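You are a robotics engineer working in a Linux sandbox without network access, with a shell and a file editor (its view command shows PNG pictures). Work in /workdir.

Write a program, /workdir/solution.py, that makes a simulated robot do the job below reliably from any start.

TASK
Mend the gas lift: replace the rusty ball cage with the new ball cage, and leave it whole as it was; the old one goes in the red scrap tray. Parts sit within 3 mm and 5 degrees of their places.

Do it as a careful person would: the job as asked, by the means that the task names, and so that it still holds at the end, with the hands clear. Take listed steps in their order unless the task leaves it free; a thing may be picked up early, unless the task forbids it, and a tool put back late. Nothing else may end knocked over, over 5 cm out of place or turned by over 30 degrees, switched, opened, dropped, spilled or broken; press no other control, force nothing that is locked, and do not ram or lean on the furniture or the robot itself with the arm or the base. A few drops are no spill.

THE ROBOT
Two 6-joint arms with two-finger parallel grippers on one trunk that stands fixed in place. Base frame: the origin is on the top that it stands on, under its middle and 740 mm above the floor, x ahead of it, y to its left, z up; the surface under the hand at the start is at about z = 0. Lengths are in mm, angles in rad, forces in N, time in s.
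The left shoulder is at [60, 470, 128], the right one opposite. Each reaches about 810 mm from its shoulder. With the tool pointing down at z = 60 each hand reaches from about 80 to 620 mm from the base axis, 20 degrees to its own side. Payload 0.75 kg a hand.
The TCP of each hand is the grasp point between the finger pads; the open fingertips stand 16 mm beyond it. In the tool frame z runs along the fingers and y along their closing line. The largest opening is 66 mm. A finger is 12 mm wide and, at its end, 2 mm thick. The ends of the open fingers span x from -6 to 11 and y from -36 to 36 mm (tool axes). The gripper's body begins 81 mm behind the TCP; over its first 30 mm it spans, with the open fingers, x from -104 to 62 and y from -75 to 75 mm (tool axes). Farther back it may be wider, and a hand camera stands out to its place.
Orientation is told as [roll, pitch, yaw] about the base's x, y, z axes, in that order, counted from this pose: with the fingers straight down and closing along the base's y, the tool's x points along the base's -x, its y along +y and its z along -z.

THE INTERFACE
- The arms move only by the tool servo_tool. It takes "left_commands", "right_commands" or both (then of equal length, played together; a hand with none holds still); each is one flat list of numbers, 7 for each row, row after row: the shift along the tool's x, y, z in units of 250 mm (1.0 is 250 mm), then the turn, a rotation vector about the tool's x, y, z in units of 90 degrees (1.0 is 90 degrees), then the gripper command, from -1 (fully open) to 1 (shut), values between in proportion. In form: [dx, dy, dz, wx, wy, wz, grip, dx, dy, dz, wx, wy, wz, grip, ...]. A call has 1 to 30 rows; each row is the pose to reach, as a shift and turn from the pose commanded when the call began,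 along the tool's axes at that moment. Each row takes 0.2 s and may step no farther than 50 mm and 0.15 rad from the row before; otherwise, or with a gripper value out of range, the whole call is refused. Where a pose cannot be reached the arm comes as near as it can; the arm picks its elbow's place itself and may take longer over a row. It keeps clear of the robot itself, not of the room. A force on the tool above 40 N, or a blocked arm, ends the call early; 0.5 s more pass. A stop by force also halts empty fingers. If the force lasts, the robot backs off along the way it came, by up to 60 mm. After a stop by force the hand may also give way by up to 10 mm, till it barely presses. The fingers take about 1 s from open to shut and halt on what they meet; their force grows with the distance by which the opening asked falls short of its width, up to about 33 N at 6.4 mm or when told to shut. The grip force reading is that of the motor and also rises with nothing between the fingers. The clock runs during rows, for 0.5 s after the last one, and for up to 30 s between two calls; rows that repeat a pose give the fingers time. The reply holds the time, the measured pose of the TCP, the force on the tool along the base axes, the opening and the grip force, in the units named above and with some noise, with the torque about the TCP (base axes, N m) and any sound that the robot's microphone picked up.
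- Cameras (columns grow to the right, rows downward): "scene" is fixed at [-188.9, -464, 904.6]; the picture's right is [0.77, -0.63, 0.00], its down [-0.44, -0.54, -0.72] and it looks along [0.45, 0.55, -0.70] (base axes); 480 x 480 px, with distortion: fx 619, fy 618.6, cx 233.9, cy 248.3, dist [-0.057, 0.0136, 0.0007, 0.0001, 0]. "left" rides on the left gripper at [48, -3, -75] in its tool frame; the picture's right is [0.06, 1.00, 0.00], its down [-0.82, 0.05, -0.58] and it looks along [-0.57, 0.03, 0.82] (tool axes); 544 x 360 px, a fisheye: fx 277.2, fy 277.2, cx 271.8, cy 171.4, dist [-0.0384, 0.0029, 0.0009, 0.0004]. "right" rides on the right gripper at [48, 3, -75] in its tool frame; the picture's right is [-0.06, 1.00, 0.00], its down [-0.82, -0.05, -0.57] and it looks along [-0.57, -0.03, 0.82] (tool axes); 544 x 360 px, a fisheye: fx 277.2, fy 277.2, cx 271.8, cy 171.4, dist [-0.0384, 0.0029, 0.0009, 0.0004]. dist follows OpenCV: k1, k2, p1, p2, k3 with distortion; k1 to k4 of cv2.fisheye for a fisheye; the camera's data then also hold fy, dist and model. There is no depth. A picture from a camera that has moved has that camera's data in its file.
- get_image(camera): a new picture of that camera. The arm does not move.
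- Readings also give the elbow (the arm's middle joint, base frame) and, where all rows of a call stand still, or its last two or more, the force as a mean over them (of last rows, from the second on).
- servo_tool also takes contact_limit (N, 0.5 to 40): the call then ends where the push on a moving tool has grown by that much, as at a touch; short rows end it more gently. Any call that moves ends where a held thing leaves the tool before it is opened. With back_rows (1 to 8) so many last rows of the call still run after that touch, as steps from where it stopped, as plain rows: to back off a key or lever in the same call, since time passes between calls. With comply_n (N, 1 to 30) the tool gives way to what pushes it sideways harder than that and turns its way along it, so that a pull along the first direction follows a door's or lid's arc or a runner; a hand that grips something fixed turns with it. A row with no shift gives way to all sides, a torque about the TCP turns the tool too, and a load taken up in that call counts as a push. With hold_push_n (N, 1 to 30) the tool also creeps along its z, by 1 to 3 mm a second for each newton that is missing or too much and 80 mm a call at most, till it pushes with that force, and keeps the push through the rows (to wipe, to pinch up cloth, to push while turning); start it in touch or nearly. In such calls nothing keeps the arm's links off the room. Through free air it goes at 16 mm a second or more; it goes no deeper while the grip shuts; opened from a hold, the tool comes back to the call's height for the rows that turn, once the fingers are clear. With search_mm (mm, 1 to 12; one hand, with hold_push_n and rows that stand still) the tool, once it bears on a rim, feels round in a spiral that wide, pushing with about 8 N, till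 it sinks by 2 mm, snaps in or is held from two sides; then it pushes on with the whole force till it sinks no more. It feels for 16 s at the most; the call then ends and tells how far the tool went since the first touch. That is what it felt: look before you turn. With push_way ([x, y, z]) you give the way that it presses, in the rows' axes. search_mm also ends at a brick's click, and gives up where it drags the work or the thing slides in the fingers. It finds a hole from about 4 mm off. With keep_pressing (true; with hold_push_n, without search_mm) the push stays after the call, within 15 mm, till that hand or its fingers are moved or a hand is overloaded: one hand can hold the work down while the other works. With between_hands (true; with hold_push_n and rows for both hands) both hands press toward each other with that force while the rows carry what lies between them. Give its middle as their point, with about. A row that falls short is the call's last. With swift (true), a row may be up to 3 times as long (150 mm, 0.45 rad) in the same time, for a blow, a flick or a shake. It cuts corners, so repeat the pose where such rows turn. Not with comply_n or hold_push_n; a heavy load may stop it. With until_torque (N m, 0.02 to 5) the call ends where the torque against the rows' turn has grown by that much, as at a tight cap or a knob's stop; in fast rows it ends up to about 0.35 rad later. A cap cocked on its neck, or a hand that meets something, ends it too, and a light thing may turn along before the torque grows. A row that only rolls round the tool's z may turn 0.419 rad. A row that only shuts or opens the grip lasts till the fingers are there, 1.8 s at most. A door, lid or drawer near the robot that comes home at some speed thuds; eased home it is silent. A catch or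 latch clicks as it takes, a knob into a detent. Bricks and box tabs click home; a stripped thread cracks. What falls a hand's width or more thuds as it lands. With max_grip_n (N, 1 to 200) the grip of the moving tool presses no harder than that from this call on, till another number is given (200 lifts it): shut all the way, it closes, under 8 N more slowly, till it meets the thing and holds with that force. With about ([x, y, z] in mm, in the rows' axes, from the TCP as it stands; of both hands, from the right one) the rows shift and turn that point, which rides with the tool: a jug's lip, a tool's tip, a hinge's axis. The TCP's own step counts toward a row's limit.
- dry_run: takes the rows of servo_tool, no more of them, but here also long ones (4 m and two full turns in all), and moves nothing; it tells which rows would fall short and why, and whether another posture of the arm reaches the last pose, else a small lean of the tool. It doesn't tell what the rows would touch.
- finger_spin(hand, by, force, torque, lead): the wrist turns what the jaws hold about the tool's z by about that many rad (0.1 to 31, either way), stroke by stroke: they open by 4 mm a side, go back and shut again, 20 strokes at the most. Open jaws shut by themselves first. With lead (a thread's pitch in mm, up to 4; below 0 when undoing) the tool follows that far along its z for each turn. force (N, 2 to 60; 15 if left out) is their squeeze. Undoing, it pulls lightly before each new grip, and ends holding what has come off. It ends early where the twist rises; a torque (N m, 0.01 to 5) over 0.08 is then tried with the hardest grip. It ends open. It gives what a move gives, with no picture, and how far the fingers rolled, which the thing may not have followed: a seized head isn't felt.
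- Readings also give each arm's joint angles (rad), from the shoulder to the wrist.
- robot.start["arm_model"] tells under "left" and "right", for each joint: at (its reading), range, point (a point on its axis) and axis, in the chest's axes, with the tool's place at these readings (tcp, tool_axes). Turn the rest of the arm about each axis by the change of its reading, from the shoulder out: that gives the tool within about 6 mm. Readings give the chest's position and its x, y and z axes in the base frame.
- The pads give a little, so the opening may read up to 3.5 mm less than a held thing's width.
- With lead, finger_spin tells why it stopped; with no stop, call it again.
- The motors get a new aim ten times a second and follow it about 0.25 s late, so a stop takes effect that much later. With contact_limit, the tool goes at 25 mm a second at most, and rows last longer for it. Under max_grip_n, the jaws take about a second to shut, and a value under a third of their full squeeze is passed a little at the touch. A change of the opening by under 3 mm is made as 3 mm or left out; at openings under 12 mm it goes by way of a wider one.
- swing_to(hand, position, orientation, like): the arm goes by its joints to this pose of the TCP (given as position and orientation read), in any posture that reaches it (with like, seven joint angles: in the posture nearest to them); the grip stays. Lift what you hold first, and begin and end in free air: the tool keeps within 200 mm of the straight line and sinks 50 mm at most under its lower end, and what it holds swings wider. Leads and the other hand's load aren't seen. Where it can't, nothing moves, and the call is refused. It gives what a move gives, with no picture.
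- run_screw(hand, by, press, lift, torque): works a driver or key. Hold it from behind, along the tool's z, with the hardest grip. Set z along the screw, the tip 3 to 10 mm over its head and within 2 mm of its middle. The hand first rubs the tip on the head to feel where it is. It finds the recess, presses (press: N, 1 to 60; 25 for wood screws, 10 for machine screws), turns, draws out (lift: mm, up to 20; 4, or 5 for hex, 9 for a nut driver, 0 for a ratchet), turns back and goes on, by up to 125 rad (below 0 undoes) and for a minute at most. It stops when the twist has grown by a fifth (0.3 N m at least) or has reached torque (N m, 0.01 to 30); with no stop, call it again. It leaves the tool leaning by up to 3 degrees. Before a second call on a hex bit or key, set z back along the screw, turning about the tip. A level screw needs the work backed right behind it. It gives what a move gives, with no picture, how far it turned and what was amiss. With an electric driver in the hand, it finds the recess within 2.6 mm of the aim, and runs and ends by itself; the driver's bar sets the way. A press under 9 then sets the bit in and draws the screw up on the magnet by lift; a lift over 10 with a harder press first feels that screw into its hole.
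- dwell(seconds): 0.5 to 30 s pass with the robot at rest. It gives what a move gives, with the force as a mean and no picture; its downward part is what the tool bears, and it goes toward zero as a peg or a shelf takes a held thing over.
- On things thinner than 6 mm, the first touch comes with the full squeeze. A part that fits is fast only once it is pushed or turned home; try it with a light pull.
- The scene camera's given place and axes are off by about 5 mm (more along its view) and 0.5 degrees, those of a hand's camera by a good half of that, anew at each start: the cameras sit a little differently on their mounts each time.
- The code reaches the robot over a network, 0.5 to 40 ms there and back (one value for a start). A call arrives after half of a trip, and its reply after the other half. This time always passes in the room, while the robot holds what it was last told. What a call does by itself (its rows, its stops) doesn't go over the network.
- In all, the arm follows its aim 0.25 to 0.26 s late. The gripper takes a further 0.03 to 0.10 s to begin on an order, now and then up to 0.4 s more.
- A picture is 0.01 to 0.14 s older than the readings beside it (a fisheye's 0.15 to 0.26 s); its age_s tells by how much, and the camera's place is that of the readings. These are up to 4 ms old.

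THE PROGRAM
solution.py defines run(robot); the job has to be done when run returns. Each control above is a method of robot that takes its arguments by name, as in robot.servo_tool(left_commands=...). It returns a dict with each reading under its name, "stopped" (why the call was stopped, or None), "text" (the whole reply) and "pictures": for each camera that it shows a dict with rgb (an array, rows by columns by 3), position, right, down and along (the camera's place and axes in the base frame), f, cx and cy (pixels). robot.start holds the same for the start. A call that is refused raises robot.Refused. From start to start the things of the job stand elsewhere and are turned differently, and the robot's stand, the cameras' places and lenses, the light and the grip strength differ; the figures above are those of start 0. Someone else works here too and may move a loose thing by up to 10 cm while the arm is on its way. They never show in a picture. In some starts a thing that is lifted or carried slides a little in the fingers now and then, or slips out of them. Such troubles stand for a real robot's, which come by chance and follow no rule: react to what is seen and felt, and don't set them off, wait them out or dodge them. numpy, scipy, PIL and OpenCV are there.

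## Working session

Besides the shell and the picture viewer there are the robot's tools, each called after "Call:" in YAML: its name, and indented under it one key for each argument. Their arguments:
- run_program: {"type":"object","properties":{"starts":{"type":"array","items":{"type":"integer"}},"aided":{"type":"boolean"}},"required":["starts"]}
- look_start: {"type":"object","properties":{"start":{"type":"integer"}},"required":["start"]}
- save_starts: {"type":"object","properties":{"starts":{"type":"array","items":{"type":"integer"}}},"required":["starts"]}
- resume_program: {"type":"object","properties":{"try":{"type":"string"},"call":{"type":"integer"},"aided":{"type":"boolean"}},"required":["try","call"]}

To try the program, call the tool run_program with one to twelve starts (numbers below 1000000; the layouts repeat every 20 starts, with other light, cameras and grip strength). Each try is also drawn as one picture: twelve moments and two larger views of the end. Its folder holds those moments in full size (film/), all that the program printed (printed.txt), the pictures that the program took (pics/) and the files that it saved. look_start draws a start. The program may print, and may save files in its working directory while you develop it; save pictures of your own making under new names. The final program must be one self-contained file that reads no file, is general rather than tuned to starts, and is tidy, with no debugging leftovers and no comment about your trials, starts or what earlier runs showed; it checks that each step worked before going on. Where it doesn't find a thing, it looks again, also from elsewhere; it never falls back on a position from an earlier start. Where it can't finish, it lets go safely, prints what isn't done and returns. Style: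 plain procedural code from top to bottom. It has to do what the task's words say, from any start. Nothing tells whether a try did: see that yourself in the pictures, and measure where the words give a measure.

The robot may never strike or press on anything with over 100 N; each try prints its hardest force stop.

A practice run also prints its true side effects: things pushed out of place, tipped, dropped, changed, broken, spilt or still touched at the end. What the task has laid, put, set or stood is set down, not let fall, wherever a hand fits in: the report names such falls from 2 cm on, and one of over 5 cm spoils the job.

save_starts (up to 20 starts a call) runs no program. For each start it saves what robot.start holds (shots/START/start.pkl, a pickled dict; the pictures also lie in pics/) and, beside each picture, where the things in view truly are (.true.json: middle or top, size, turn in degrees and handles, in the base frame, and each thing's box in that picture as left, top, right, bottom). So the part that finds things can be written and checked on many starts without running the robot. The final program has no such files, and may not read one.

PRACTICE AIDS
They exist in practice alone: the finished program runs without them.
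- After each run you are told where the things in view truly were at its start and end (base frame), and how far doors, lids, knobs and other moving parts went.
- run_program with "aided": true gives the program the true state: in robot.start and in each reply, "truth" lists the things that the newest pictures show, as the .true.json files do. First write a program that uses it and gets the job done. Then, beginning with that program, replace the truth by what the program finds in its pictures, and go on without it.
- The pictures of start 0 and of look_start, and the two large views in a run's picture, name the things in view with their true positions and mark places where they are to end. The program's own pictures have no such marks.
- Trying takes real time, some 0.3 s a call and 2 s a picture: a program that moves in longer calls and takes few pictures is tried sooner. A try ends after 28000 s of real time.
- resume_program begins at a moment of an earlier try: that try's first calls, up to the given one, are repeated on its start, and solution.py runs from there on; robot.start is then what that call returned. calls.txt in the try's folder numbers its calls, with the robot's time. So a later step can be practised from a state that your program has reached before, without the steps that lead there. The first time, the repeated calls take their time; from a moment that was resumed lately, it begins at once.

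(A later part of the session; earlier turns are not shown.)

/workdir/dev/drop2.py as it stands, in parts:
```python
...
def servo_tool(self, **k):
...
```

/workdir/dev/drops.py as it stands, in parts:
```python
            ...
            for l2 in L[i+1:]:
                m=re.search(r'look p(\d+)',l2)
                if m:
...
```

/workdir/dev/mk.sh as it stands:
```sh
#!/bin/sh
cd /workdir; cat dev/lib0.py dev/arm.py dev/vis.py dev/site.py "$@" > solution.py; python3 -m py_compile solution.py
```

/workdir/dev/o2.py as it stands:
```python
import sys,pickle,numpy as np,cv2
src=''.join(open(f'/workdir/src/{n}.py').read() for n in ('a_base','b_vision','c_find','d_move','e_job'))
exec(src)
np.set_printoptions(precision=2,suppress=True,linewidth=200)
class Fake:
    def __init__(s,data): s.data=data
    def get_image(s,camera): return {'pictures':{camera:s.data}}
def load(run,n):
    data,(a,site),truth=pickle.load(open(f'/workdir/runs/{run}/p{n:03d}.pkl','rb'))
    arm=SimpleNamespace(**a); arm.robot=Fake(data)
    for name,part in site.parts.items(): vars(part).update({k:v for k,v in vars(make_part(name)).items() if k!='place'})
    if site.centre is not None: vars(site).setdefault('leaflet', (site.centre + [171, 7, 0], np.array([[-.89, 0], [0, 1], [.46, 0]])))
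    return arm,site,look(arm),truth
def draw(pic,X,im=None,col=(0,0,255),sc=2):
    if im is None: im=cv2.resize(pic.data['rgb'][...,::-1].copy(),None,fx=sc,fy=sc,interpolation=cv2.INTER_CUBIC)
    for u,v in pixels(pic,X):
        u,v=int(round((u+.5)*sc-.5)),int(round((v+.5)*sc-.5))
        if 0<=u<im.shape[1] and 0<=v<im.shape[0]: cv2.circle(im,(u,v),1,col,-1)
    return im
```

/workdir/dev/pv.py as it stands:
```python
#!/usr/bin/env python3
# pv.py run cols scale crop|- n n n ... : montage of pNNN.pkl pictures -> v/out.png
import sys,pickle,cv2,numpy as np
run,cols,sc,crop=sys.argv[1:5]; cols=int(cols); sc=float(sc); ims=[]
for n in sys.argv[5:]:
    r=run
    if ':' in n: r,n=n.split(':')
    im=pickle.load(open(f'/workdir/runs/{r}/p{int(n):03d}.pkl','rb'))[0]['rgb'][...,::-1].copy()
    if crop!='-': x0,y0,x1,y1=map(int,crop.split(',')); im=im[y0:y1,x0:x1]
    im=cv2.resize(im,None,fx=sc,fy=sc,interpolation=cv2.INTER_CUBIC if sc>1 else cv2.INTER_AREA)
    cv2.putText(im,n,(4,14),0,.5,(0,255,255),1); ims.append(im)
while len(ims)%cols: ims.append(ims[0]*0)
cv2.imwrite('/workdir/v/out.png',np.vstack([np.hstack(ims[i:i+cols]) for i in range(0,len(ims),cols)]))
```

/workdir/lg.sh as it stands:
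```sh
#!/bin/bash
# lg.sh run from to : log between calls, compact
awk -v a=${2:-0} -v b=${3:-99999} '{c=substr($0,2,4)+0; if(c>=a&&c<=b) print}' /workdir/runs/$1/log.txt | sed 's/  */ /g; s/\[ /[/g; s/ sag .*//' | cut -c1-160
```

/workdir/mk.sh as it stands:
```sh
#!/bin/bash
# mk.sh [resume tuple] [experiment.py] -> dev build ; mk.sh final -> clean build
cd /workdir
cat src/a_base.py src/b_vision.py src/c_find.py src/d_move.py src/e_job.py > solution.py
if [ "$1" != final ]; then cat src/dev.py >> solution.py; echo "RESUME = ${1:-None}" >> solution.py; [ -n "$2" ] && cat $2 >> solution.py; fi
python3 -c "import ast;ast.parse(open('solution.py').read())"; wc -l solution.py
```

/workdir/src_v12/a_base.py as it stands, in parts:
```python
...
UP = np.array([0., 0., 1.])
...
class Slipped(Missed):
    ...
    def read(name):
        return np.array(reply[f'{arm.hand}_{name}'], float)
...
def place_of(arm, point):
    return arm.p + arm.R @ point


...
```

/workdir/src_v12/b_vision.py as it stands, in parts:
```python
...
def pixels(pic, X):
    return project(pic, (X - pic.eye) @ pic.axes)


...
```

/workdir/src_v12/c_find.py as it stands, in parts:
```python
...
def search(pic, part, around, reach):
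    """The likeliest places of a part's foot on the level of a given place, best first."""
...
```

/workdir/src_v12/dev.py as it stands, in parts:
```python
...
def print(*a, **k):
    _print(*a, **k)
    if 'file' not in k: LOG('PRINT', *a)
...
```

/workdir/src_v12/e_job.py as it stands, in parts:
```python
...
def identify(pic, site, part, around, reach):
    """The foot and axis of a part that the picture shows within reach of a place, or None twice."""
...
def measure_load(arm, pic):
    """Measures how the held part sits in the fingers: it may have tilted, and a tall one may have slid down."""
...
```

```bash
cd /workdir && python3 - <<'EOF'
import pickle,glob,collections
# last known tilt of every part while it is on the lift, per run
for d in sorted(glob.glob('/workdir/runs/055_start*')):
    last={}
    for f in sorted(glob.glob(d+'/p0*.pkl')):
        _,s,t=pickle.load(open(f,'rb'))
        for x in t or []:
            if 'centre' in x and x['centre'][2]>150 and any(w in x['name'] for w in ('washer','race','cage','clip','cap','outer')) and 'rusty' not in x['name']:
                key=x['name'] if 'race' not in x['name'] else 'race%d'%(x['centre'][2]>219)
                last[key]=(x['centre'][2],x.get('tilt'))
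    print(d[-3:],{k[:7]:v for k,v in last.items()})
EOF
```

```text
172 {'outer c': (153.0, 0), 'column ': (243.0, 0), 'brass w': (235.0, 0), 'retaini': (243.0, 0), 'race0': (214.0, 0), 'race1': (224.0, 0), 'fibre w': (228.0, 0), 'new bal': (219.0, 0)}
173 {'outer c': (153.0, 0), 'column ': (243.0, 0), 'brass w': (235.0, 0), 'retaini': (243.0, 0), 'race0': (214.0, 0), 'race1': (224.0, 0), 'new bal': (219.0, 0), 'fibre w': (228.0, 0)}
174 {'outer c': (153.0, 0), 'column ': (243.0, 0), 'brass w': (235.0, 0), 'retaini': (243.0, 0), 'race0': (214.0, 0), 'race1': (224.0, 0), 'new bal': (219.0, 0), 'fibre w': (228.0, 180)}
175 {'outer c': (153.0, 0), 'column ': (243.0, 0), 'brass w': (235.0, 0), 'retaini': (245.0, 0), 'race0': (214.0, 0), 'race1': (224.0, 0), 'new bal': (219.0, 0), 'fibre w': (228.0, 180)}
176 {'outer c': (153.0, 0), 'column ': (243.0, 0), 'brass w': (235.0, 0), 'retaini': (243.0, 0), 'race0': (214.0, 0), 'race1': (224.0, 0), 'fibre w': (228.0, 0), 'new bal': (219.0, 0)}
177 {'outer c': (153.0, 0), 'column ': (243.0, 0), 'brass w': (235.0, 0), 'retaini': (243.0, 0), 'race0': (214.0, 0), 'race1': (224.0, 0), 'new bal': (219.0, 0), 'fibre w': (228.0, 180)}
178 {'outer c': (153.0, 0), 'column ': (243.0, 0), 'brass w': (235.0, 0), 'retaini': (243.0, 0), 'race0': (214.0, 0), 'race1': (224.0, 0), 'new bal': (219.0, 0), 'fibre w': (228.0, 0)}
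179 {'outer c': (153.0, 0), 'column ': (243.0, 0), 'brass w': (235.0, 0), 'retaini': (243.0, 0), 'race0': (214.0, 0), 'race1': (224.0, 0), 'new bal': (219.0, 0), 'fibre w': (228.0, 180)}
180 {'outer c': (153.0, 0), 'column ': (243.0, 0), 'brass w': (235.0, 0), 'retaini': (243.0, 0), 'race0': (214.0, 0), 'race1': (224.0, 0), 'fibre w': (228.0, 0), 'new bal': (219.0, 0)}
181 {'outer c': (153.0, 0), 'column ': (243.0, 0), 'brass w': (235.0, 0), 'retaini': (243.0, 0), 'race0': (214.0, 0), 'race1': (224.0, 0), 'fibre w': (228.0, 0), 'new bal': (219.0, 0)}
182 {'outer c': (153.0, 0), 'column ': (243.0, 0), 'brass w': (235.0, 0), 'retaini': (243.0, 0), 'race0': (214.0, 0), 'race1': (224.0, 0), 'new bal': (219.0, 0), 'fibre w': (228.0, 180)}
183 {'outer c': (153.0, 0), 'column ': (243.0, 0), 'brass w': (235.0, 0), 'retaini': (243.0, 0), 'race0': (214.0, 0), 'race1': (224.0, 0), 'fibre w': (228.0, 0), 'new bal': (219.0, 0)}
```

```bash
cd /workdir && cat > /tmp/t30.py <<'EOF'
import pickle,glob,collections,numpy as np
n=0
for d in sorted(glob.glob('/workdir/runs/0[2-5]*_start*')):
    for f in sorted(glob.glob(d+'/p0*.pkl')):
        try: _,s,t=pickle.load(open(f,'rb'))
        except Exception: continue
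        T={x['name']:x for x in t or []}
        w,c=T.get('fibre washer'),T.get('outer column')
        if w and c and np.linalg.norm(np.subtract(w['centre'],c['centre'])[:2])<30 and abs(w['centre'][2]-c['centre'][2])<90 and (abs(c['centre'][2]-153)>1):
            print(f[14:],w['centre'],w.get('tilt'),c['centre'],c.get('tilt'),np.subtract(w['centre'],c['centre'])); n+=1
print(n)
EOF
python3 /tmp/t30.py | tail -40; python3 - <<'EOF'
import pickle
_,s,t=pickle.load(open('/workdir/runs/055_start172/p016.pkl','rb'))
for x in t:
    if any(w in x['name'] for w in ('fibre','outer','race','cage')): print(x)
EOF
```

```text
0
{'name': 'bearing race', 'centre': [287.0, -157.0, 214.0], 'size': [26.0, 26.0, 4.0], 'yaw': -90.0, 'tilt': 0, 'foot_top_z': [212.0, 216.0]}
{'name': 'new ball cage', 'centre': [167.0, 12.0, 22.0], 'size': [24.0, 24.0, 6.0], 'yaw': -90.0, 'tilt': 0, 'foot_top_z': [19.0, 25.0]}
{'name': 'bearing race', 'centre': [287.0, -158.0, 224.0], 'size': [26.0, 26.0, 4.0], 'yaw': -90.0, 'tilt': 0, 'foot_top_z': [222.0, 226.0]}
{'name': 'fibre washer', 'centre': [222.0, -279.0, 2.0], 'size': [24.0, 24.0, 4.0], 'yaw': -156.0, 'tilt': 0, 'foot_top_z': [0.0, 4.0]}
{'name': 'outer column', 'centre': [469.0, -390.0, 80.0], 'size': [50.0, 50.0, 160.0], 'yaw': -125.0, 'tilt': 0, 'foot_top_z': [0.0, 160.0]}
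```

```bash
cd /workdir && ls dev; for r in 029 030 031; do for d in runs/${r}_*; do echo "== $d"; head -c 1500 $d/printed.txt; done; done
```

```text
arm.py
dl.py
dl2.py
drop.py
drop2.py
drops.py
e1.py
e10.py
e11.py
e12.py
e13.py
e2.py
e3.py
e4.py
e5.py
e6.py
e7.py
e8.py
e9.py
e_edge.py
exp170.py
geo.py
geo2.py
geo3.py
kin.py
leaf.pkl
lib0.py
mk.sh
mont.py
o2.py
off.py
out_test.py
plate_dbg.py
plate_test.py
plate_test2.py
plot.py
pv.py
site.py
sm.sh
tr.py
vis.py
x1.py
x2.py
== runs/029_start0
plain p 11 red share 0.0 w 49.2
rising p 14 red share 0.85 w 48.5
soft p 17 red share 0.88 w 48.1
wait p 20 red share 0.88 w 48.1
jerk p 23 red share 0.0 w 48.1
plain p 26 red share 0.85 w 48.1
== runs/030_start2
rising p 12 red share 0.02 w 49.6
soft p 15 red share 0.0 w 49.5
rising p 18 red share 0.0 w 49.4
soft p 21 red share 0.0 w 49.0
rising p 24 red share 0.0 w 48.1
soft p 27 red share 0.0 w 48.3
rising p 30 red share 0.0 w 48.1
soft p 33 red share 0.0 w 48.3
Traceback (most recent call last):
  File "solution.py", line 1178, in run
    if 'experiment' in globals(): return experiment(arm, site)
                                         ~~~~~~~~~~^^^^^^^^^^^
  File "solution.py", line 1223, in experiment
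    lower_onto_lift(arm, site, R)
    ~~~~~~~~~~~~~~~^^^^^^^^^^^^^^
  File "solution.py", line 1026, in lower_onto_lift
    raise Missed('it does not go down to its seat')
<run_path>.Missed: it does not go down to its seat
== runs/031_start2
h135 p 12 red share 0.0 w 47.9
h80 p 15 red share 0.0 w 49.5
twist p 18 red share 0.0 w 49.2
aside p 21 red share 0.0 w 48.1
creep p 24 red share 0.0 w 48.1
h135 p 27 red share 0.0 w 46.5
Traceback (most recent call last):
  File "solution.py", line 1178, in run
    if 'experiment' in globals(): return experiment(arm, site)
                                         ~~~~~~~~~~^^^^^^^^^^^
  File "solution.py", line 1228, in experiment
    lower_onto_lift(arm, site, R)
    ~~~~~~~~~~~~~~~^^^^^^^^^^^^^^
  File "solution.py", line 1026, in lower_onto_lift
    raise Missed('it does not go down to its seat')
<run_path>.Missed: it does not go down to its seat
```

```bash
cd /workdir && cat dev/x1.py dev/x2.py | head -120; grep -h "TEXT\|PRINT" runs/029_start0/log.txt runs/030_start2/log.txt runs/031_start2/log.txt | cut -c1-100
```

```text
def fresh(robot):
    arm = make_arm(robot, 'right')
    parts = {name: make_part(name) for name in PARTS}
    site = SimpleNamespace(parts=parts, stack=[parts[name] for name in ['rusty cage'] + COVERING[::-1]], centre=None, offset=arm.offset, touch=None)
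    find_lift(arm, site)
    feel_top(arm, site, parts['cap'])
    for k in range(3):
        drive(arm, [arm.motor]*3)
    set_grip(arm, 14)
    for k in range(10):
        nudge(arm, TIP, np.array([0,0,-2.]))
    for k in range(3):
        drive(arm, [arm.motor]*3)
    ease(arm)
    for k in range(3):
        drive(arm, [arm.motor]*3)
    for k in range(8):
        nudge(arm, TIP, np.array([0,0,2.]))
def experiment(arm, site):
    part = site.parts['column']
    az = bearing(arm, site.centre)
    for variant in ['h135', 'h80', 'twist', 'aside', 'creep', 'h135', 'h80']:
        above = at_height(site.centre, ROD_TOP + 20); part.hold = {'h135': 135, 'h80': 85}.get(variant, 105)
        open_for(arm, part)
        must_travel(arm, site, TIP, above, tool_axes(az))
        look_at_lift(arm, site)
        R = tool_axes(az, 60); foot = at_height(site.centre, part.seat)
        slide(arm, part.point, above, R)
        slide(arm, part.point, foot + (part.hold + 12) * UP, R)
        foot = fit_part(look(arm), part, foot, UP, (4, 3, .005), reach=16)[0]
        descend(arm, part.point, foot + part.hold * UP + 3.5 * (variant == 'aside') * level(az + 90))
        part.foot, part.axis = arm.R.T @ (at_height(place_of(arm, part.point), foot[2]) - arm.p), arm.R.T @ UP
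        if variant == 'rising':
            arm.grip = 1.
            slide(arm, part.point, place_of(arm, part.point) + 8 * UP, None, 1.2)
        elif variant == 'soft':
            set_grip(arm, 47.)
        else:
            set_grip(arm, 0)
        arm.held = part
        if variant == 'twist':
            slide(arm, part.point, place_of(arm, part.point) + UP, tool_axes(az + 15, 60))
            slide(arm, part.point, place_of(arm, part.point) + 2 * UP, tool_axes(az, 60))
        if variant == 'creep':
            for k in range(12): nudge(arm, part.point, .7 * UP)
        if variant == 'wait':
            rise(arm, 10); arm.robot.dwell(seconds=20)
        if variant == 'jerk':
            rise(arm, 10)
            q = arm.motor; q2 = inverse(arm, forward(arm, q + arm.offset)[0] + 8 * UP, arm.R, q)
            drive(arm, [q2, q, q2, q, q2, q])
        slide(arm, part.foot, at_height(place_of(arm, part.foot), ROD_TOP + 14), R)
        set_grip(arm, 0)
        site.stack.remove(part)
        above = at_height(site.centre, ROD_TOP + 22)
        must_travel(arm, site, part.foot, above - 110 * (level(az) + level(az + 90)), R)
        pic = look_at_lift(arm, site)
        colours = tint(sample(pic.rgb, pixels(pic, circle(at_height(site.centre, 228), UP, 8)[0])[None])[0])
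        print(variant, 'p', D.n, 'red share', np.round(np.mean(colours[:, 0] > .42), 2), 'w', arm.width)
        measure_load(arm, pic)
        R = upright(arm, R)
        slide(arm, part.foot, above, R)
        lower_onto_lift(arm, site, R)
        site.stack.append(part)
        slide(arm, TIP, at_height(place_of(arm, TIP), ROD_TOP + 14))
[ 121  143.1] PRINT plain p 11 red share 0.0 w 49.2
[ 180  206.3] PRINT rising p 14 red share 0.85 w 48.5
[ 240  270.1] PRINT soft p 17 red share 0.88 w 48.1
[ 299  352.8] PRINT wait p 20 red share 0.88 w 48.1
[ 360  418.0] PRINT jerk p 23 red share 0.0 w 48.1
[ 418  479.5] PRINT plain p 26 red share 0.85 w 48.1
[ 138  160.2] PRINT rising p 12 red share 0.02 w 49.6
[ 196  222.5] PRINT soft p 15 red share 0.0 w 49.5
[ 253  283.8] PRINT rising p 18 red share 0.0 w 49.4
[ 330  361.1] PRINT soft p 21 red share 0.0 w 49.0
[ 388  423.4] PRINT rising p 24 red share 0.0 w 48.1
[ 445  484.2] PRINT soft p 27 red share 0.0 w 48.3
[ 499  544.3] PRINT rising p 30 red share 0.0 w 48.1
[ 557  605.0] PRINT soft p 33 red share 0.0 w 48.3
[ 136  157.5] PRINT h135 p 12 red share 0.0 w 47.9
[ 194  219.3] PRINT h80 p 15 red share 0.0 w 49.5
[ 247  280.7] PRINT twist p 18 red share 0.0 w 49.2
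[ 302  339.4] PRINT aside p 21 red share 0.0 w 48.1
[ 374  411.3] PRINT creep p 24 red share 0.0 w 48.1
[ 430  471.4] PRINT h135 p 27 red share 0.0 w 46.5
```

```bash
cd /workdir && cat > /tmp/t31.py <<'EOF'
import re,glob,collections
rows=[]
for d in sorted(glob.glob('/workdir/runs/0[345]*_start*')):
    try: L=open(d+'/log.txt').read().split('\n')
    except Exception: continue
    idx=[i for i,l in enumerate(L) if '===== column park' in l]
    if not idx or not any('===== cap park' in l for l in L): continue
    i=idx[0]; j=next((k for k in range(i+1,len(L)) if '=====' in L[k]),None)
    if j is None or 'fibre' not in L[j]: continue
    k=next((k for k in range(j+1,len(L)) if '=====' in L[k]),len(L))
    cling=any('not on the lift' in l for l in L[j:k]); edge=any('TOPPLE on lift' in l for l in L[j:k])
    seg=L[i:j]
    g=[l for l in seg if 'grip 0 ->' in l]; G=[l for l in seg if 'GRASPED' in l]
    if len(G)!=1: continue
    gi=seg.index(G[0])
    thud=[ (seg[m+1][14:30]) for m,l in enumerate(seg[:-1]) if 'TEXT' in l]
    num=lambda s:[float(x) for x in re.findall(r'-?\d+\.\d',s)]
    print(d[14:].ljust(14),'CLING' if cling else 'edge ' if edge else '     ',re.sub(' +',' ',g[-1][20:]),'|',re.sub(' +',' ',seg[gi+1].split('miss')[-1]),thud)
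EOF
python3 /tmp/t31.py | sort -k2,2 | cut -c1-170 | awk 'NR%2==0'
```

```text
032_start7            -> 47.9 tip [ 355.9 -158.5 173.9] F [3.1 2.3 3.2] |  [-1.8 0.0 -2.2] F [ -4.0 -5.2 -10.2] []
041_start7            -> 47.9 tip [ 356.0 -158.2 173.6] F [2.6 3.0 3.4] |  [-1.4 -0.7 0.1] F [ -4.3 -5.3 -11.1] []
041_start9            -> 49.4 tip [221.7 -85.0 173.9] F [2.8 3.4 0.9] |  [-1.4 -3.4 -2.5] F [ -3.2 -6.1 -11.7] []
032_start14           -> 49.3 tip [ 289.5 -155.6 174.8] F [2.1 4.2 5.4] |  [-0.7 -1.9 -1.3] F [ -3.4 -4.2 -10.7] []
033_start16           -> 47.9 tip [ 359.8 -154.8 173.6] F [1.8 2.9 4.2] |  [-1.6 -0.8 -3.3] F [ -3.7 -3.2 -10.0] []
033_start33           -> 49.0 tip [ 294.2 -150.6 174.9] F [3.4 6.6 5.3] |  [-2.1 -1.6 -1.9] F [ -3.0 -5.3 -11.7] []
033_start50           -> 49.5 tip [ 282.9 -153.7 172.1] F [1.9 0.7 0.1] |  [-1.2 -1.2 -2.5] F [-0.2 -2.4 -8.7] []
033_start93           -> 49.2 tip [ 291.9 -151.9 174.6] F [2.5 3.8 0.8] |  [-3.6 -0.6 -3.9] F [ -3.6 -4.0 -12.1] []
034_start19           -> 49.6 tip [289.9 -75.2 173.5] F [4.4 4.5 2.1] |  [-2.8 -0.4 -1.7] F [ 0.0 -1.3 -5.1] []
041_start10           -> 49.5 tip [ 287.8 -157.9 172.7] F [2.1 3.1 1.8] |  [-0.9 -1.7 -2.6] F [-1.8 -4.4 -8.9] []
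034_start104          -> 49.5 tip [281.7 -85.8 172.7] F [0.3 2.2 1.5] |  [-2.1 -1.6 -3.1] F [ -4.3 -6.1 -12.5] []
034_start109          -> 49.3 tip [222.6 -84.0 173.6] F [2.2 3.4 3.5] |  [-1.6 -1.5 -5.0] F [-0.3 -1.5 -6.6] []
035_start111          -> 48.8 tip [221.8 -80.8 174.0] F [3.8 3.9 1.4] |  [-2.0 -1.3 -2.6] F [ -1.5 -6.4 -13.1] []
035_start113          -> 49.1 tip [ 294.2 -149.9 173.4] F [4.0 4.6 6.6] |  [-3.0 -0.7 -2.9] F [ -3.9 -4.2 -12.1] []
043_start121          -> 47.9 tip [ 361.7 -161.0 173.2] F [1.3 3.1 2.7] |  [-2.6 -1.3 -1.7] F [ -5.3 -5.6 -12.5] []
043_start125          -> 49.7 tip [ 245.4 -109.4 174.7] F [-0.2 0.2 0.1] |  [-1.6 -0.2 -3.4] F [-1.1 0.1 -4.4] []
044_start136          -> 48.3 tip [ 360.3 -153.7 173.8] F [-1.4 1.3 0.5] |  [-2.6 -1.1 -0.8] F [ -4.7 -5.4 -12.1] []
048_start137          -> 49.7 tip [298.0 -99.4 171.9] F [2.5 4.2 2.8] |  [-3.8 -0.7 -1.6] F [-1.8 -3.7 -8.6] []
048_start143          -> 49.5 tip [ 287.6 -159.0 173.7] F [1.2 3.8 3.2] |  [-2.9 -0.5 -1.1] F [ -2.7 -3.5 -12.0] []
048_start145          -> 49.6 tip [ 250.3 -112.4 175.0] F [5.3 3.9 4.7] |  [-2.6 -1.2 -4.0] F [ 1.4 1.2 -3.4] []
048_start158          -> 49.6 tip [277.0 -81.9 174.2] F [0.2 2.5 3.7] |  [-3.6 -2.1 0.9] F [ -4.9 -8.0 -13.6] []
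049_start137          -> 49.4 tip [297.9 -97.2 173.4] F [4.2 5.4 3.3] |  [-0.5 -1.5 -0.3] F [ -4.5 -6.1 -12.0] []
049_start146          -> 48.0 tip [ 356.8 -155.4 173.3] F [1.6 2.7 1.4] |  [-2.9 -1.5 -0.9] F [ -4.1 -4.7 -12.3] []
049_start149          -> 49.0 tip [212.8 -81.0 174.1] F [2.7 4.0 5.9] |  [-2.9 -2.0 -3.8] F [ -3.0 -4.8 -12.4] []
051_start166          -> 48.4 tip [ 357.6 -155.5 174.8] F [3.0 2.3 2.9] |  [-1.9 -0.9 -0.3] F [ -3.9 -3.0 -11.3] []
051_start171          -> 49.1 tip [214.8 -77.6 174.1] F [1.7 6.1 3.5] |  [-2.1 -2.4 0.3] F [ -2.6 -7.7 -12.4] []
055_start176          -> 48.2 tip [ 360.8 -153.7 173.9] F [2.4 2.3 1.5] |  [-2.4 -1.3 -1.8] F [ -5.3 -4.5 -11.6] []
055_start181          -> 48.3 tip [ 360.8 -160.4 170.8] F [4.0 1.7 0.2] |  [-2.2 -0.7 -1.3] F [ -4.3 -6.4 -12.9] []
032_start6     CLING  -> 48.2 tip [ 356.6 -156.2 173.7] F [0.5 2.4 0.3] |  [-1.8 -1.4 -1.0] F [ -4.3 -5.4 -11.9] []
041_start1     CLING  -> 48.1 tip [ 360.9 -160.2 173.2] F [ 1.4 0.5 -0.3] |  [-3.5 -0.5 -2.0] F [ -4.4 -5.4 -12.3] ['grip 63 -> 63.4 ']
041_start6     CLING  -> 48.3 tip [ 356.9 -155.4 173.2] F [ 2.6 1.4 -0.2] |  [-2.0 -1.0 -2.7] F [-2.8 -2.0 -8.6] ['grip 63 -> 63.0 ']
032_start12    CLING  -> 49.3 tip [ 295.0 -159.2 174.6] F [2.3 2.6 2.1] |  [-0.9 -0.1 -1.4] F [ -4.8 -4.6 -11.9] []
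033_start12    CLING  -> 49.3 tip [ 295.2 -159.7 174.1] F [2.2 1.8 3.4] |  [-3.0 -0.4 -3.4] F [ -4.7 -5.9 -12.4] []
033_start19    CLING  -> 49.8 tip [289.5 -75.4 173.0] F [2.5 5.7 3.3] |  [-1.0 -0.9 -2.5] F [ -2.8 -5.1 -11.1] ['grip 63 -> 62.7 ']
033_start71    CLING  -> 49.2 tip [213.8 -78.5 173.7] F [0.7 3.9 4.5] |  [-2.0 -0.4 -2.9] F [ -3.0 -5.9 -13.2] ['grip 63 -> 63.0 ']
034_start102   CLING  -> 49.5 tip [295.2 -86.7 174.1] F [2.0 4.3 7.3] |  [-2.1 -1.0 0.6] F [ -3.5 -6.6 -12.5] ['grip 63 -> 62.5 ']
034_start105   CLING  -> 49.6 tip [ 252.9 -112.7 173.3] F [1.5 5.3 4.3] |  [-2.0 -1.1 -2.5] F [ 1.3 0.3 -3.4] ['grip 63 -> 62.7 ']
034_start107   CLING  -> 48.3 tip [ 355.9 -158.9 173.5] F [-1.1 -0.6 -1.2] |  [-2.6 0.3 -4.5] F [-1.4 -2.0 -6.3] []
035_start116   CLING  -> 48.0 tip [ 360.1 -153.7 172.9] F [1.6 2.5 0.2] |  [-2.7 0.2 -0.4] F [ -5.1 -7.2 -11.3] []
035_start118   CLING  -> 49.6 tip [278.7 -82.5 174.5] F [1.5 1.4 3.8] |  [-2.6 -1.4 -2.0] F [ -3.9 -5.5 -12.0] ['grip 63 -> 62.6 ']
043_start115   CLING  -> 49.6 tip [278.3 -80.9 173.9] F [1.8 5.2 2.0] |  [-1.4 -2.8 -3.1] F [-0.8 -2.6 -7.1] []
043_start120   CLING  -> 49.2 tip [ 293.1 -155.7 173.5] F [-0.5 1.5 -0.5] |  [-2.1 -0.2 -2.4] F [ -1.9 -4.5 -11.0] ['grip 63 -> 63.2 ']
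043_start124   CLING  -> 49.6 tip [280.5 -86.4 172.1] F [-0.7 4.8 3.5] |  [-1.5 -2.0 -3.5] F [ 0.1 -1.6 -6.0] ['grip 63 -> 62.4 ']
043_start127   CLING  -> 48.6 tip [ 356.8 -158.2 173.3] F [1.6 1.3 0.5] |  [-2.0 -0.7 -2.0] F [ -3.8 -3.3 -10.8] []
044_start130   CLING  -> 49.4 tip [ 285.6 -153.5 175.1] F [3.0 4.8 5.1] |  [-1.5 -2.1 -5.3] F [-0.1 -1.0 -6.9] []
044_start132   CLING  -> 48.6 tip [ 299.3 -164.2 173.8] F [1.7 3.0 5.0] |  [-3.0 -1.5 -6.1] F [ 1.5 2.6 -2.9] []
044_start134   CLING  -> 49.4 tip [ 288.8 -156.2 172.1] F [1.7 1.6 0.4] |  [-2.9 -0.1 -1.8] F [ -3.4 -4.1 -11.3] ['grip 63 -> 63.3 ']
044_start139   CLING  -> 49.7 tip [291.1 -75.5 172.4] F [1.9 5.1 2.7] |  [-3.1 -1.7 -2.7] F [-1.7 -2.2 -7.7] []
044_start141   CLING  -> 48.2 tip [ 361.0 -160.3 173.9] F [2.8 3.0 0.2] |  [-2.1 -0.4 -3.9] F [-3.0 -1.2 -8.2] ['grip 63 -> 63.1 ']
044_start157   CLING  -> 49.6 tip [296.8 -96.2 173.2] F [1.6 0.7 4.2] |  [-0.9 -5.1 -2.6] F [-0.4 -0.4 -4.2] []
048_start156   CLING  -> 48.1 tip [ 361.0 -151.6 174.6] F [3.1 2.5 4.0] |  [-1.8 -0.6 -3.3] F [-3.3 -3.1 -9.2] []
049_start143   CLING  -> 49.2 tip [ 287.3 -158.9 174.3] F [-0.9 0.5 -0.1] |  [-1.3 -0.5 -4.5] F [-1.4 -2.1 -8.0] []
049_start151   CLING  -> 49.1 tip [213.5 -78.8 173.9] F [1.0 4.2 3.0] |  [-1.1 -1.5 -3.5] F [ -2.2 -7.4 -12.8] ['grip 63 -> 63.1 ']
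049_start158   CLING  -> 49.6 tip [277.8 -82.2 173.8] F [2.2 2.1 2.1] |  [-2.8 -2.6 1.1] F [-2.0 -1.8 -4.6] []
051_start161   CLING  -> 48.2 tip [ 360.0 -161.0 172.9] F [4.2 3.5 3.9] |  [-1.8 -0.8 -2.0] F [ -3.8 -4.9 -11.5] []
051_start164   CLING  -> 49.7 tip [282.2 -84.6 174.2] F [-0.1 3.3 7.1] |  [-1.9 -1.7 -1.6] F [-3.0 -5.4 -9.5] ['grip 63 -> 62.6 ']
051_start168   CLING  -> 49.5 tip [ 251.1 -120.3 171.4] F [2.0 5.3 3.0] |  [-1.2 -1.9 -0.7] F [ -2.4 -4.3 -10.5] ['grip 63 -> 62.7 ']
051_start170   CLING  -> 49.6 tip [ 285.7 -151.1 172.9] F [3.2 1.5 0.3] |  [-1.3 -1.7 -1.7] F [-2.2 -3.7 -8.1] []
055_start174   CLING  -> 49.4 tip [ 290.1 -154.5 173.2] F [3.2 3.5 3.6] |  [-2.8 -1.7 -4.2] F [ -3.6 -3.7 -11.0] []
055_start177   CLING  -> 49.6 tip [296.9 -98.4 172.2] F [0.3 3.4 0.7] |  [-2.2 -2.1 -1.3] F [ -3.7 -7.3 -12.9] ['grip 63 -> 62.6 ']
055_start179   CLING  -> 49.6 tip [287.9 -78.1 173.7] F [2.3 6.0 4.5] |  [ 1.7 -0.3 -1.6] F [ -2.7 -5.7 -10.5] ['grip 63 -> 63.5 ']
048_start146   edge   -> 48.0 tip [ 355.6 -156.1 174.0] F [2.1 1.5 4.3] |  [-1.2 -2.0 -3.0] F [ -3.1 -4.5 -11.1] []
055_start183   edge   -> 49.5 tip [ 289.7 -159.0 174.1] F [2.2 1.5 1.0] |  [-1.3 -1.2 -2.5] F [ -2.4 -3.5 -10.4] []
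```

```bash
cd /workdir && ./lg.sh 055_start177 105 175 | grep -v "nudge\|fit_part" | sed -n 1,45p; ls runs/055_start177/s_*
```

```text
[111 121.0] descended True miss [0.9 0.5 14.5]
[112 121.7] ease tip [272.9 -337.1 -0.5] F [-2.1 -0.9 7.7]
[113 122.8] grip 41 -> 41.0 tip [272.0 -337.8 -0.5] F [-4.6 -1.5 0.0]
[114 124.6] slide [272.0 -337.8 27.3] miss [-0.7 -0.8 0.6] F [-2.6 -1.9 -2.2]
[114 124.6] ===== column park real 180
[115 125.9] grip 63 -> 62.9 tip [271.6 -338.2 28.2] F [-3.5 -3.0 -2.5]
[116 130.8] travel True [298.2 -99.3 263.5] miss [-0.8 -1.6 7.1] [0.8 -0.8 0.1]
[117 130.8] look p010 tip [297.4 -100.9 270.6] w 62.9 
[117 130.8] fit_lift 0.73 moves tip by [-0.1 -0.3 -0.0] off [0.8 0.3 0.6 -6.6 -1.0 0.4] [298.2 -99.2]
[118 132.7] slide [298.2 -99.2 246.0] miss [0.1 2.0 -3.2] F [5.4 8.9 6.3]
[119 134.2] grip 14 -> 13.8 tip [298.9 -98.4 241.7] F [3.0 5.2 2.6]
[119 134.2] descend [298.9 -98.4 241.7] to [298.2 -99.2 224.0] (6.0,) F [3.0 5.2 2.6]
[125 138.6] descended True miss [-0.1 0.1 8.8]
[126 139.3] ease tip [297.6 -99.7 233.9] F [-3.9 -6.4 -4.9]
[127 140.8] grip 63 -> 62.6 tip [297.7 -99.4 234.1] F [-3.0 -3.3 -3.0]
[127 140.8] FELT column -0.2 at 232.8 tip [297.7 -99.4 234.1] ()
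[128 142.8] slide [297.7 -99.4 264.1] miss [-1.1 -0.6 2.6] F [1.1 -1.2 -0.5]
[129 145.3] slide [298.2 -99.2 269.5] miss [1.2 1.2 -1.5] F [4.7 5.2 4.3]
[130 147.9] slide [298.2 -99.2 189.8] miss [-1.9 0.1 0.8] F [3.4 4.5 4.2]
[131 147.9] look p011 tip [297.7 -97.0 186.2] w 62.6 
[131 147.9] descend [296.3 -99.1 190.6] to [296.9 -99.9 177.7] () F [3.4 4.5 4.2]
[139 153.8] descended False miss [-0.2 -1.1 -0.7]
[140 155.4] grip 0 -> 49.6 tip [296.9 -98.4 172.2] F [0.3 3.4 0.7]
[140 155.4] GRASPED column w 49.6 tip-foot [-2.7 -1.3 103.8]
[141 159.8] slide [295.5 -100.6 263.5] miss [-2.2 -2.1 -1.3] F [-3.7 -7.3 -12.9]
[142 159.8] look p012 tip [295.7 -98.5 361.7] w 49.6 [('outer', [283.0, -85.0, 342.0], 0), ('colum', [309.0, -459.0, 18.0], 0)]
[142 159.8] load column [51.5 -0.7 102.1] [-28.1 0.3]
[143 164.9] travel True [473.6 -397.0 110.0] miss [-1.2 0.5 -0.1] [0.3 0.2 -0.1]
[144 164.9] look p013 tip [473.1 -396.2 209.0] w 49.6 [('outer', [469.0, -380.0, 194.0], 1), ('colum', [309.0, -459.0, 18.0], 0)]
[144 164.9] load column [51.0 -0.6 102.4] [-27.9 0.3]
[145 166.9] slide [473.6 -397.0 14.0] miss [-0.2 -1.8 0.8] F [5.0 0.3 -0.7]
[145 166.9] descend [473.4 -398.8 14.8] to [473.6 -397.0 -16.0] () F [5.0 0.3 -0.7]
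[156 175.2] descended True miss [3.9 0.5 12.7]
[157 175.9] ease tip [471.7 -397.4 95.6] F [0.8 0.6 -2.7]
[158 175.9] TEXT ['heard: thud']
[158 177.0] grip 63 -> 62.6 tip [472.5 -397.5 96.4] F [-0.1 1.1 -0.9]
[159 179.6] slide [472.5 -397.5 177.5] miss [0.0 1.0 4.3] F [-4.5 -0.6 -4.5]
[159 179.6] ===== fibre washer park real 261
[160 180.7] grip 37 -> 36.6 tip [473.1 -397.4 182.7] F [-5.0 -0.9 -4.2]
[161 185.2] travel True [298.2 -99.2 263.5] miss [-1.0 0.8 1.8] [0.5 -0.5 0.2]
[162 185.2] look p014 tip [297.3 -98.5 265.3] w 36.6 
[162 185.2] fit_lift 0.70 moves tip by [-0.0 -0.0 -0.0] off [0.9 0.3 0.7 -6.7 -1.1 0.6] [298.2 -99.2]
[163 187.4] slide [298.2 -99.2 242.5] miss [0.1 2.9 -4.5] F [4.8 8.2 5.8]
[164 188.5] grip 14 -> 13.6 tip [297.9 -98.3 238.4] F [0.2 1.0 0.8]
[164 188.5] descend [297.9 -98.3 238.4] to [298.2 -99.2 220.5] (6.0,) F [0.2 1.0 0.8]
runs/055_start177/s_114.pkl
runs/055_start177/s_159.pkl
runs/055_start177/s_175.pkl
runs/055_start177/s_259.pkl
runs/055_start177/s_288.pkl
runs/055_start177/s_330.pkl
runs/055_start177/s_4.pkl
runs/055_start177/s_40.pkl
runs/055_start177/s_401.pkl
runs/055_start177/s_464.pkl
runs/055_start177/s_526.pkl
runs/055_start177/s_607.pkl
runs/055_start177/s_666.pkl
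runs/055_start177/s_724.pkl
runs/055_start177/s_78.pkl
```

```bash
cd /workdir && python3 - <<'EOF'
import pickle
exec(open('/workdir/dev/o2.py').read())
data,state,truth=pickle.load(open('/workdir/runs/055_start177/p013.pkl','rb'))
pickle.dump((state,13),open('/workdir/runs/055_start177/s_157.pkl','wb'))
data,state,truth=pickle.load(open('/workdir/runs/055_start177/p012.pkl','rb'))
pickle.dump((state,12),open('/workdir/runs/055_start177/s_142.pkl','wb'))
EOF
cat > dev/x3.py <<'EOF'
def experiment(arm, site):
    robot = arm.robot
    def say(tag, r):
        print(tag, r['clock'], 'w', r['right_gripper_width'], 'gf', r['right_gripper_force'], r['right_position'], [l for l in r['text'].split('\n') if 'heard' in l])
    say('dwell', robot.dwell(seconds=10))
    for opening in (20, 36, 42, 45, 48, 51, 54, 57, 63):
        say(opening, robot.servo_tool(right_commands=[0, 0, 0, 0, 0, 0, 1 - 2 * opening / 66] * 6))
    say('dwell', robot.dwell(seconds=3))
EOF
./mk.sh "('055_start177',157,0,0)" dev/x3.py
```

```text
1452 solution.py
```

Call:
resume_program:
  try: "055_start177"
  call: 157
  aided: true

```text
start 177: the program ran to its end; ended at 206 s after 11 calls; force stops 0; side effects: none; picture: runs/056_start177/film.png
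truly, at the start (base frame, mm): new ball cage middle [167.0, 83.0, 22.0], turned -90.0 degrees; outer column middle [287.0, -87.0, 153.0], turned -90.0 degrees; column end cap middle [287.0, -86.0, 243.0], turned -90.0 degrees; red scrap tray top [288.0, 117.0, 4.0], turned -85.0 degrees; arm pad middle [342.0, 449.0, 37.0], turned -90.0 degrees; pad plate middle [420.0, 449.0, 21.0], turned -90.0 degrees; armrest leaflet middle [566.0, 604.0, 133.0], turned -90.0 degrees; armrest column middle [367.0, 835.0, 105.0], turned -90.0 degrees
truly, at the end (base frame, mm): rubber bumper middle [287.0, -87.0, 206.0], turned -90.0 degrees; new ball cage middle [167.0, 83.0, 22.0], turned -90.0 degrees; bearing race middle [287.0, -86.0, 224.0], turned -90.0 degrees; outer column middle [473.0, -382.0, 80.0], turned -137.0 degrees; brass washer middle [271.0, -326.0, 2.0], turned -127.0 degrees; retaining clip middle [298.0, -382.0, 5.0], turned -135.0 degrees; column end cap middle [309.0, -459.0, 18.0], turned -148.0 degrees; red scrap tray top [288.0, 117.0, 4.0], turned -85.0 degrees; arm pad middle [342.0, 449.0, 37.0], turned -90.0 degrees; pad plate middle [420.0, 449.0, 21.0], turned -90.0 degrees; armrest leaflet middle [566.0, 604.0, 133.0], turned -90.0 degrees; armrest column middle [367.0, 835.0, 105.0], turned -90.0 degrees
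dwell 186.4 w 49.6 gf 29.0 [465.9, -393.8, 115.6] []
20 188.2 w 49.6 gf 28.6 [465.9, -393.8, 115.6] []
36 189.9 w 49.6 gf 28.1 [465.9, -393.9, 115.6] []
42 191.6 w 49.6 gf 28.7 [465.9, -393.9, 115.6] []
45 193.3 w 49.6 gf 28.8 [465.9, -393.9, 115.6] []
48 195.1 w 49.8 gf 9.3 [466.2, -393.9, 115.6] []
51 196.8 w 50.8 gf 0.0 [466.2, -393.7, 116.0] []
54 198.5 w 53.9 gf 0.2 [466.6, -394.6, 116.5] []
57 200.2 w 57.0 gf 0.0 [466.6, -393.8, 116.5] []
63 202.2 w 62.9 gf 0.1 [465.7, -393.8, 116.3] []
dwell 205.7 w 62.9 gf 0.0 [466.4, -393.9, 117.1] []
```

```bash
cd /workdir && cat > /tmp/t32.py <<'EOF'
exec(open('/workdir/dev/o2.py').read())
import re,glob
tiles=[]
for run in ['055_start%d'%n for n in (173,174,175,177,178,179,172,176,180,181,183,182)]:
    L=open(f'/workdir/runs/{run}/log.txt').read().split('\n')
    i=[k for k,l in enumerate(L) if 'GRASPED column' in l][0]
    ns=[int(re.search(r'look p(\d+)',l).group(1)) for l in L[i:] if 'look p' in l][:2]
    col=[]
    for n in ns:
        arm,site,pic,truth=load(run,n)
        measure_load(arm,pic); part=arm.held
        u,v=pixels(pic,place_of(arm,part.foot+160*part.axis)).round().astype(int)
        im=np.pad(pic.data['rgb'],((60,60),(60,60),(0,0)))[v+60-28:v+60+28,u+60-36:u+60+36]
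        im=(255*(im/255.)**.55).astype(np.uint8)
        im=cv2.resize(im[...,::-1],None,fx=3,fy=3,interpolation=cv2.INTER_CUBIC).copy()
        cv2.putText(im,run[-3:]+(' cling' if any('not on the lift' in l for l in L) else ''),(3,14),0,.5,(0,255,255),1)
        col.append(im)
    tiles.append(np.vstack(col))
cv2.imwrite('/workdir/v/out.png',np.vstack([np.hstack(tiles[:6]),np.hstack(tiles[6:])]))
EOF
python3 /tmp/t32.py
```

```text
(no output)
```

View /workdir/v/out.png

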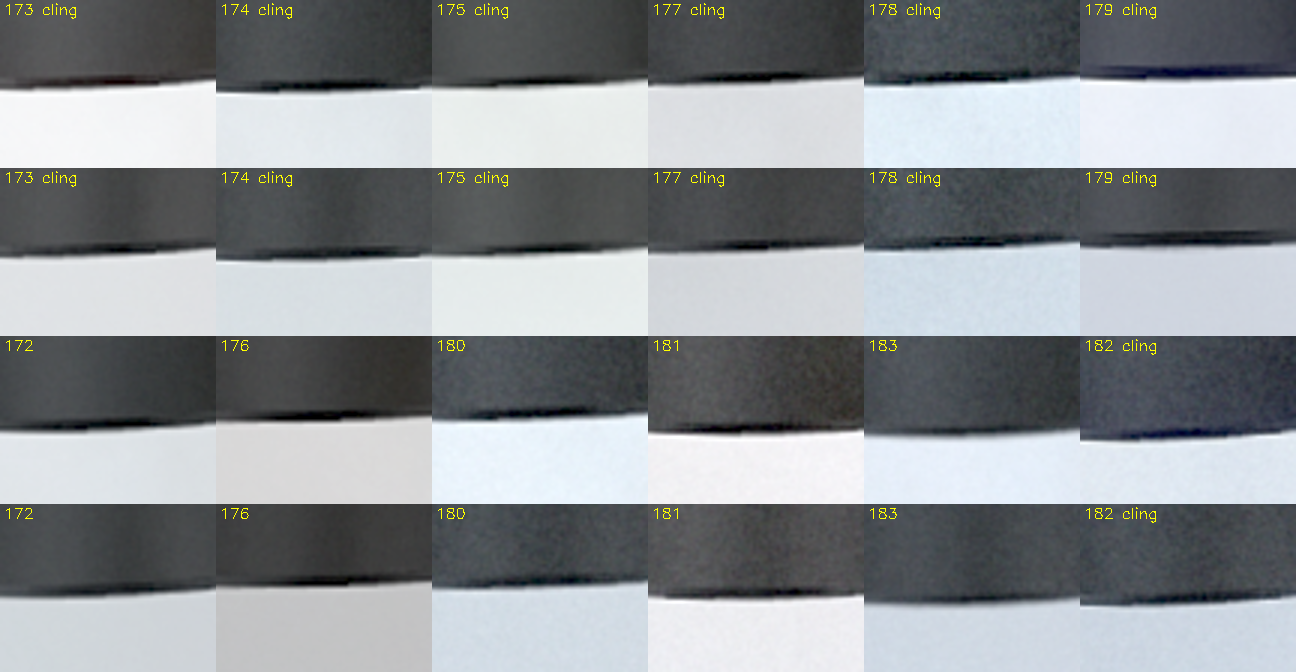

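```bash
cd /workdir && python3 dev/pv.py 055_start177 2 1.2 - 11 12 14 15
```

```text
(no output)
```

View /workdir/v/out.png

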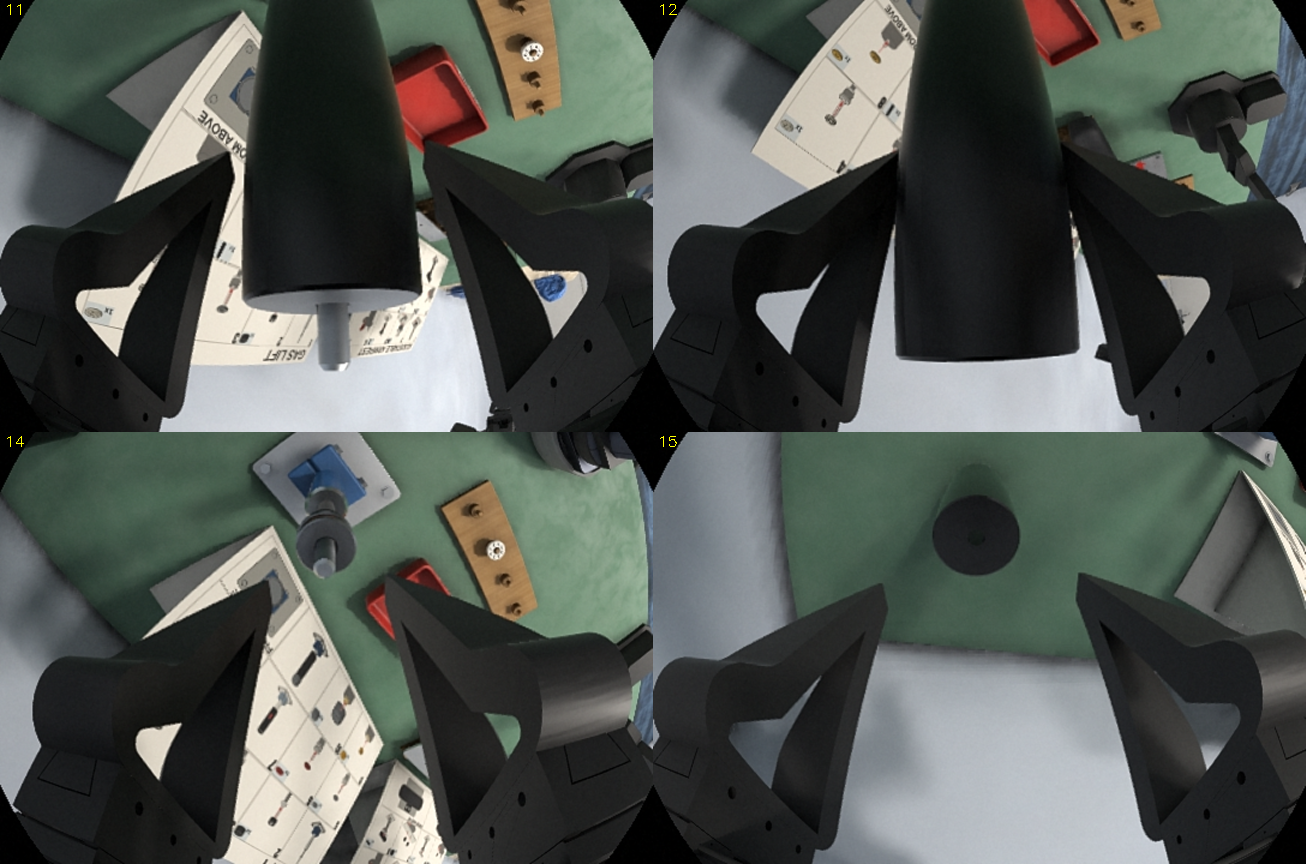

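```bash
cd /workdir && cat > /tmp/t33.py <<'EOF'
exec(open('/workdir/dev/o2.py').read())
import re,glob
tiles=[]
for run in ['055_start%d'%n for n in (173,174,175,177,178,179,182)]+['051_start170','051_start161','044_start139','044_start130','049_start143']:
    L=open(f'/workdir/runs/{run}/log.txt').read().split('\n')
    i=[k for k,l in enumerate(L) if 'not on the lift' in l][0]
    thud=any('thud' in l for l in L[:i])
    ns=[int(re.search(r'look p(\d+)',l).group(1)) for l in L[i:] if 'look p' in l][:2]
    col=[]
    for n in ns:
        arm,site,pic,truth=load(run,n)
        part=site.parts['column']; foot,axis=identify(pic,site,part,part.place,45)
        if foot is None: foot=part.place
        u,v=pixels(pic,foot+160*UP).round().astype(int)
        im=np.pad(pic.data['rgb'],((60,60),(60,60),(0,0)))[v+60-21:v+60+21,u+60-27:u+60+27]
        im=(255*np.clip(im/140.,0,1)**.7).astype(np.uint8)
        im=cv2.resize(im[...,::-1],None,fx=4,fy=4,interpolation=cv2.INTER_CUBIC).copy()
        w=[(x['centre'],x['tilt']) for x in truth if 'fibre' in x['name']]
        cv2.putText(im,run[-3:]+(' thud' if thud else ''),(3,14),0,.5,(0,255,255),1); print(run,n,thud,w)
        col.append(im)
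    tiles.append(np.vstack(col))
cv2.imwrite('/workdir/v/out.png',np.vstack([np.hstack(tiles[:6]),np.hstack(tiles[6:])]))
EOF
python3 /tmp/t33.py | grep -v "\[\]"
```

```text
044_start139 19 True [([438.0, -104.0, 11.0], 90)]
044_start139 20 True [([438.0, -104.0, 11.0], 90)]
```

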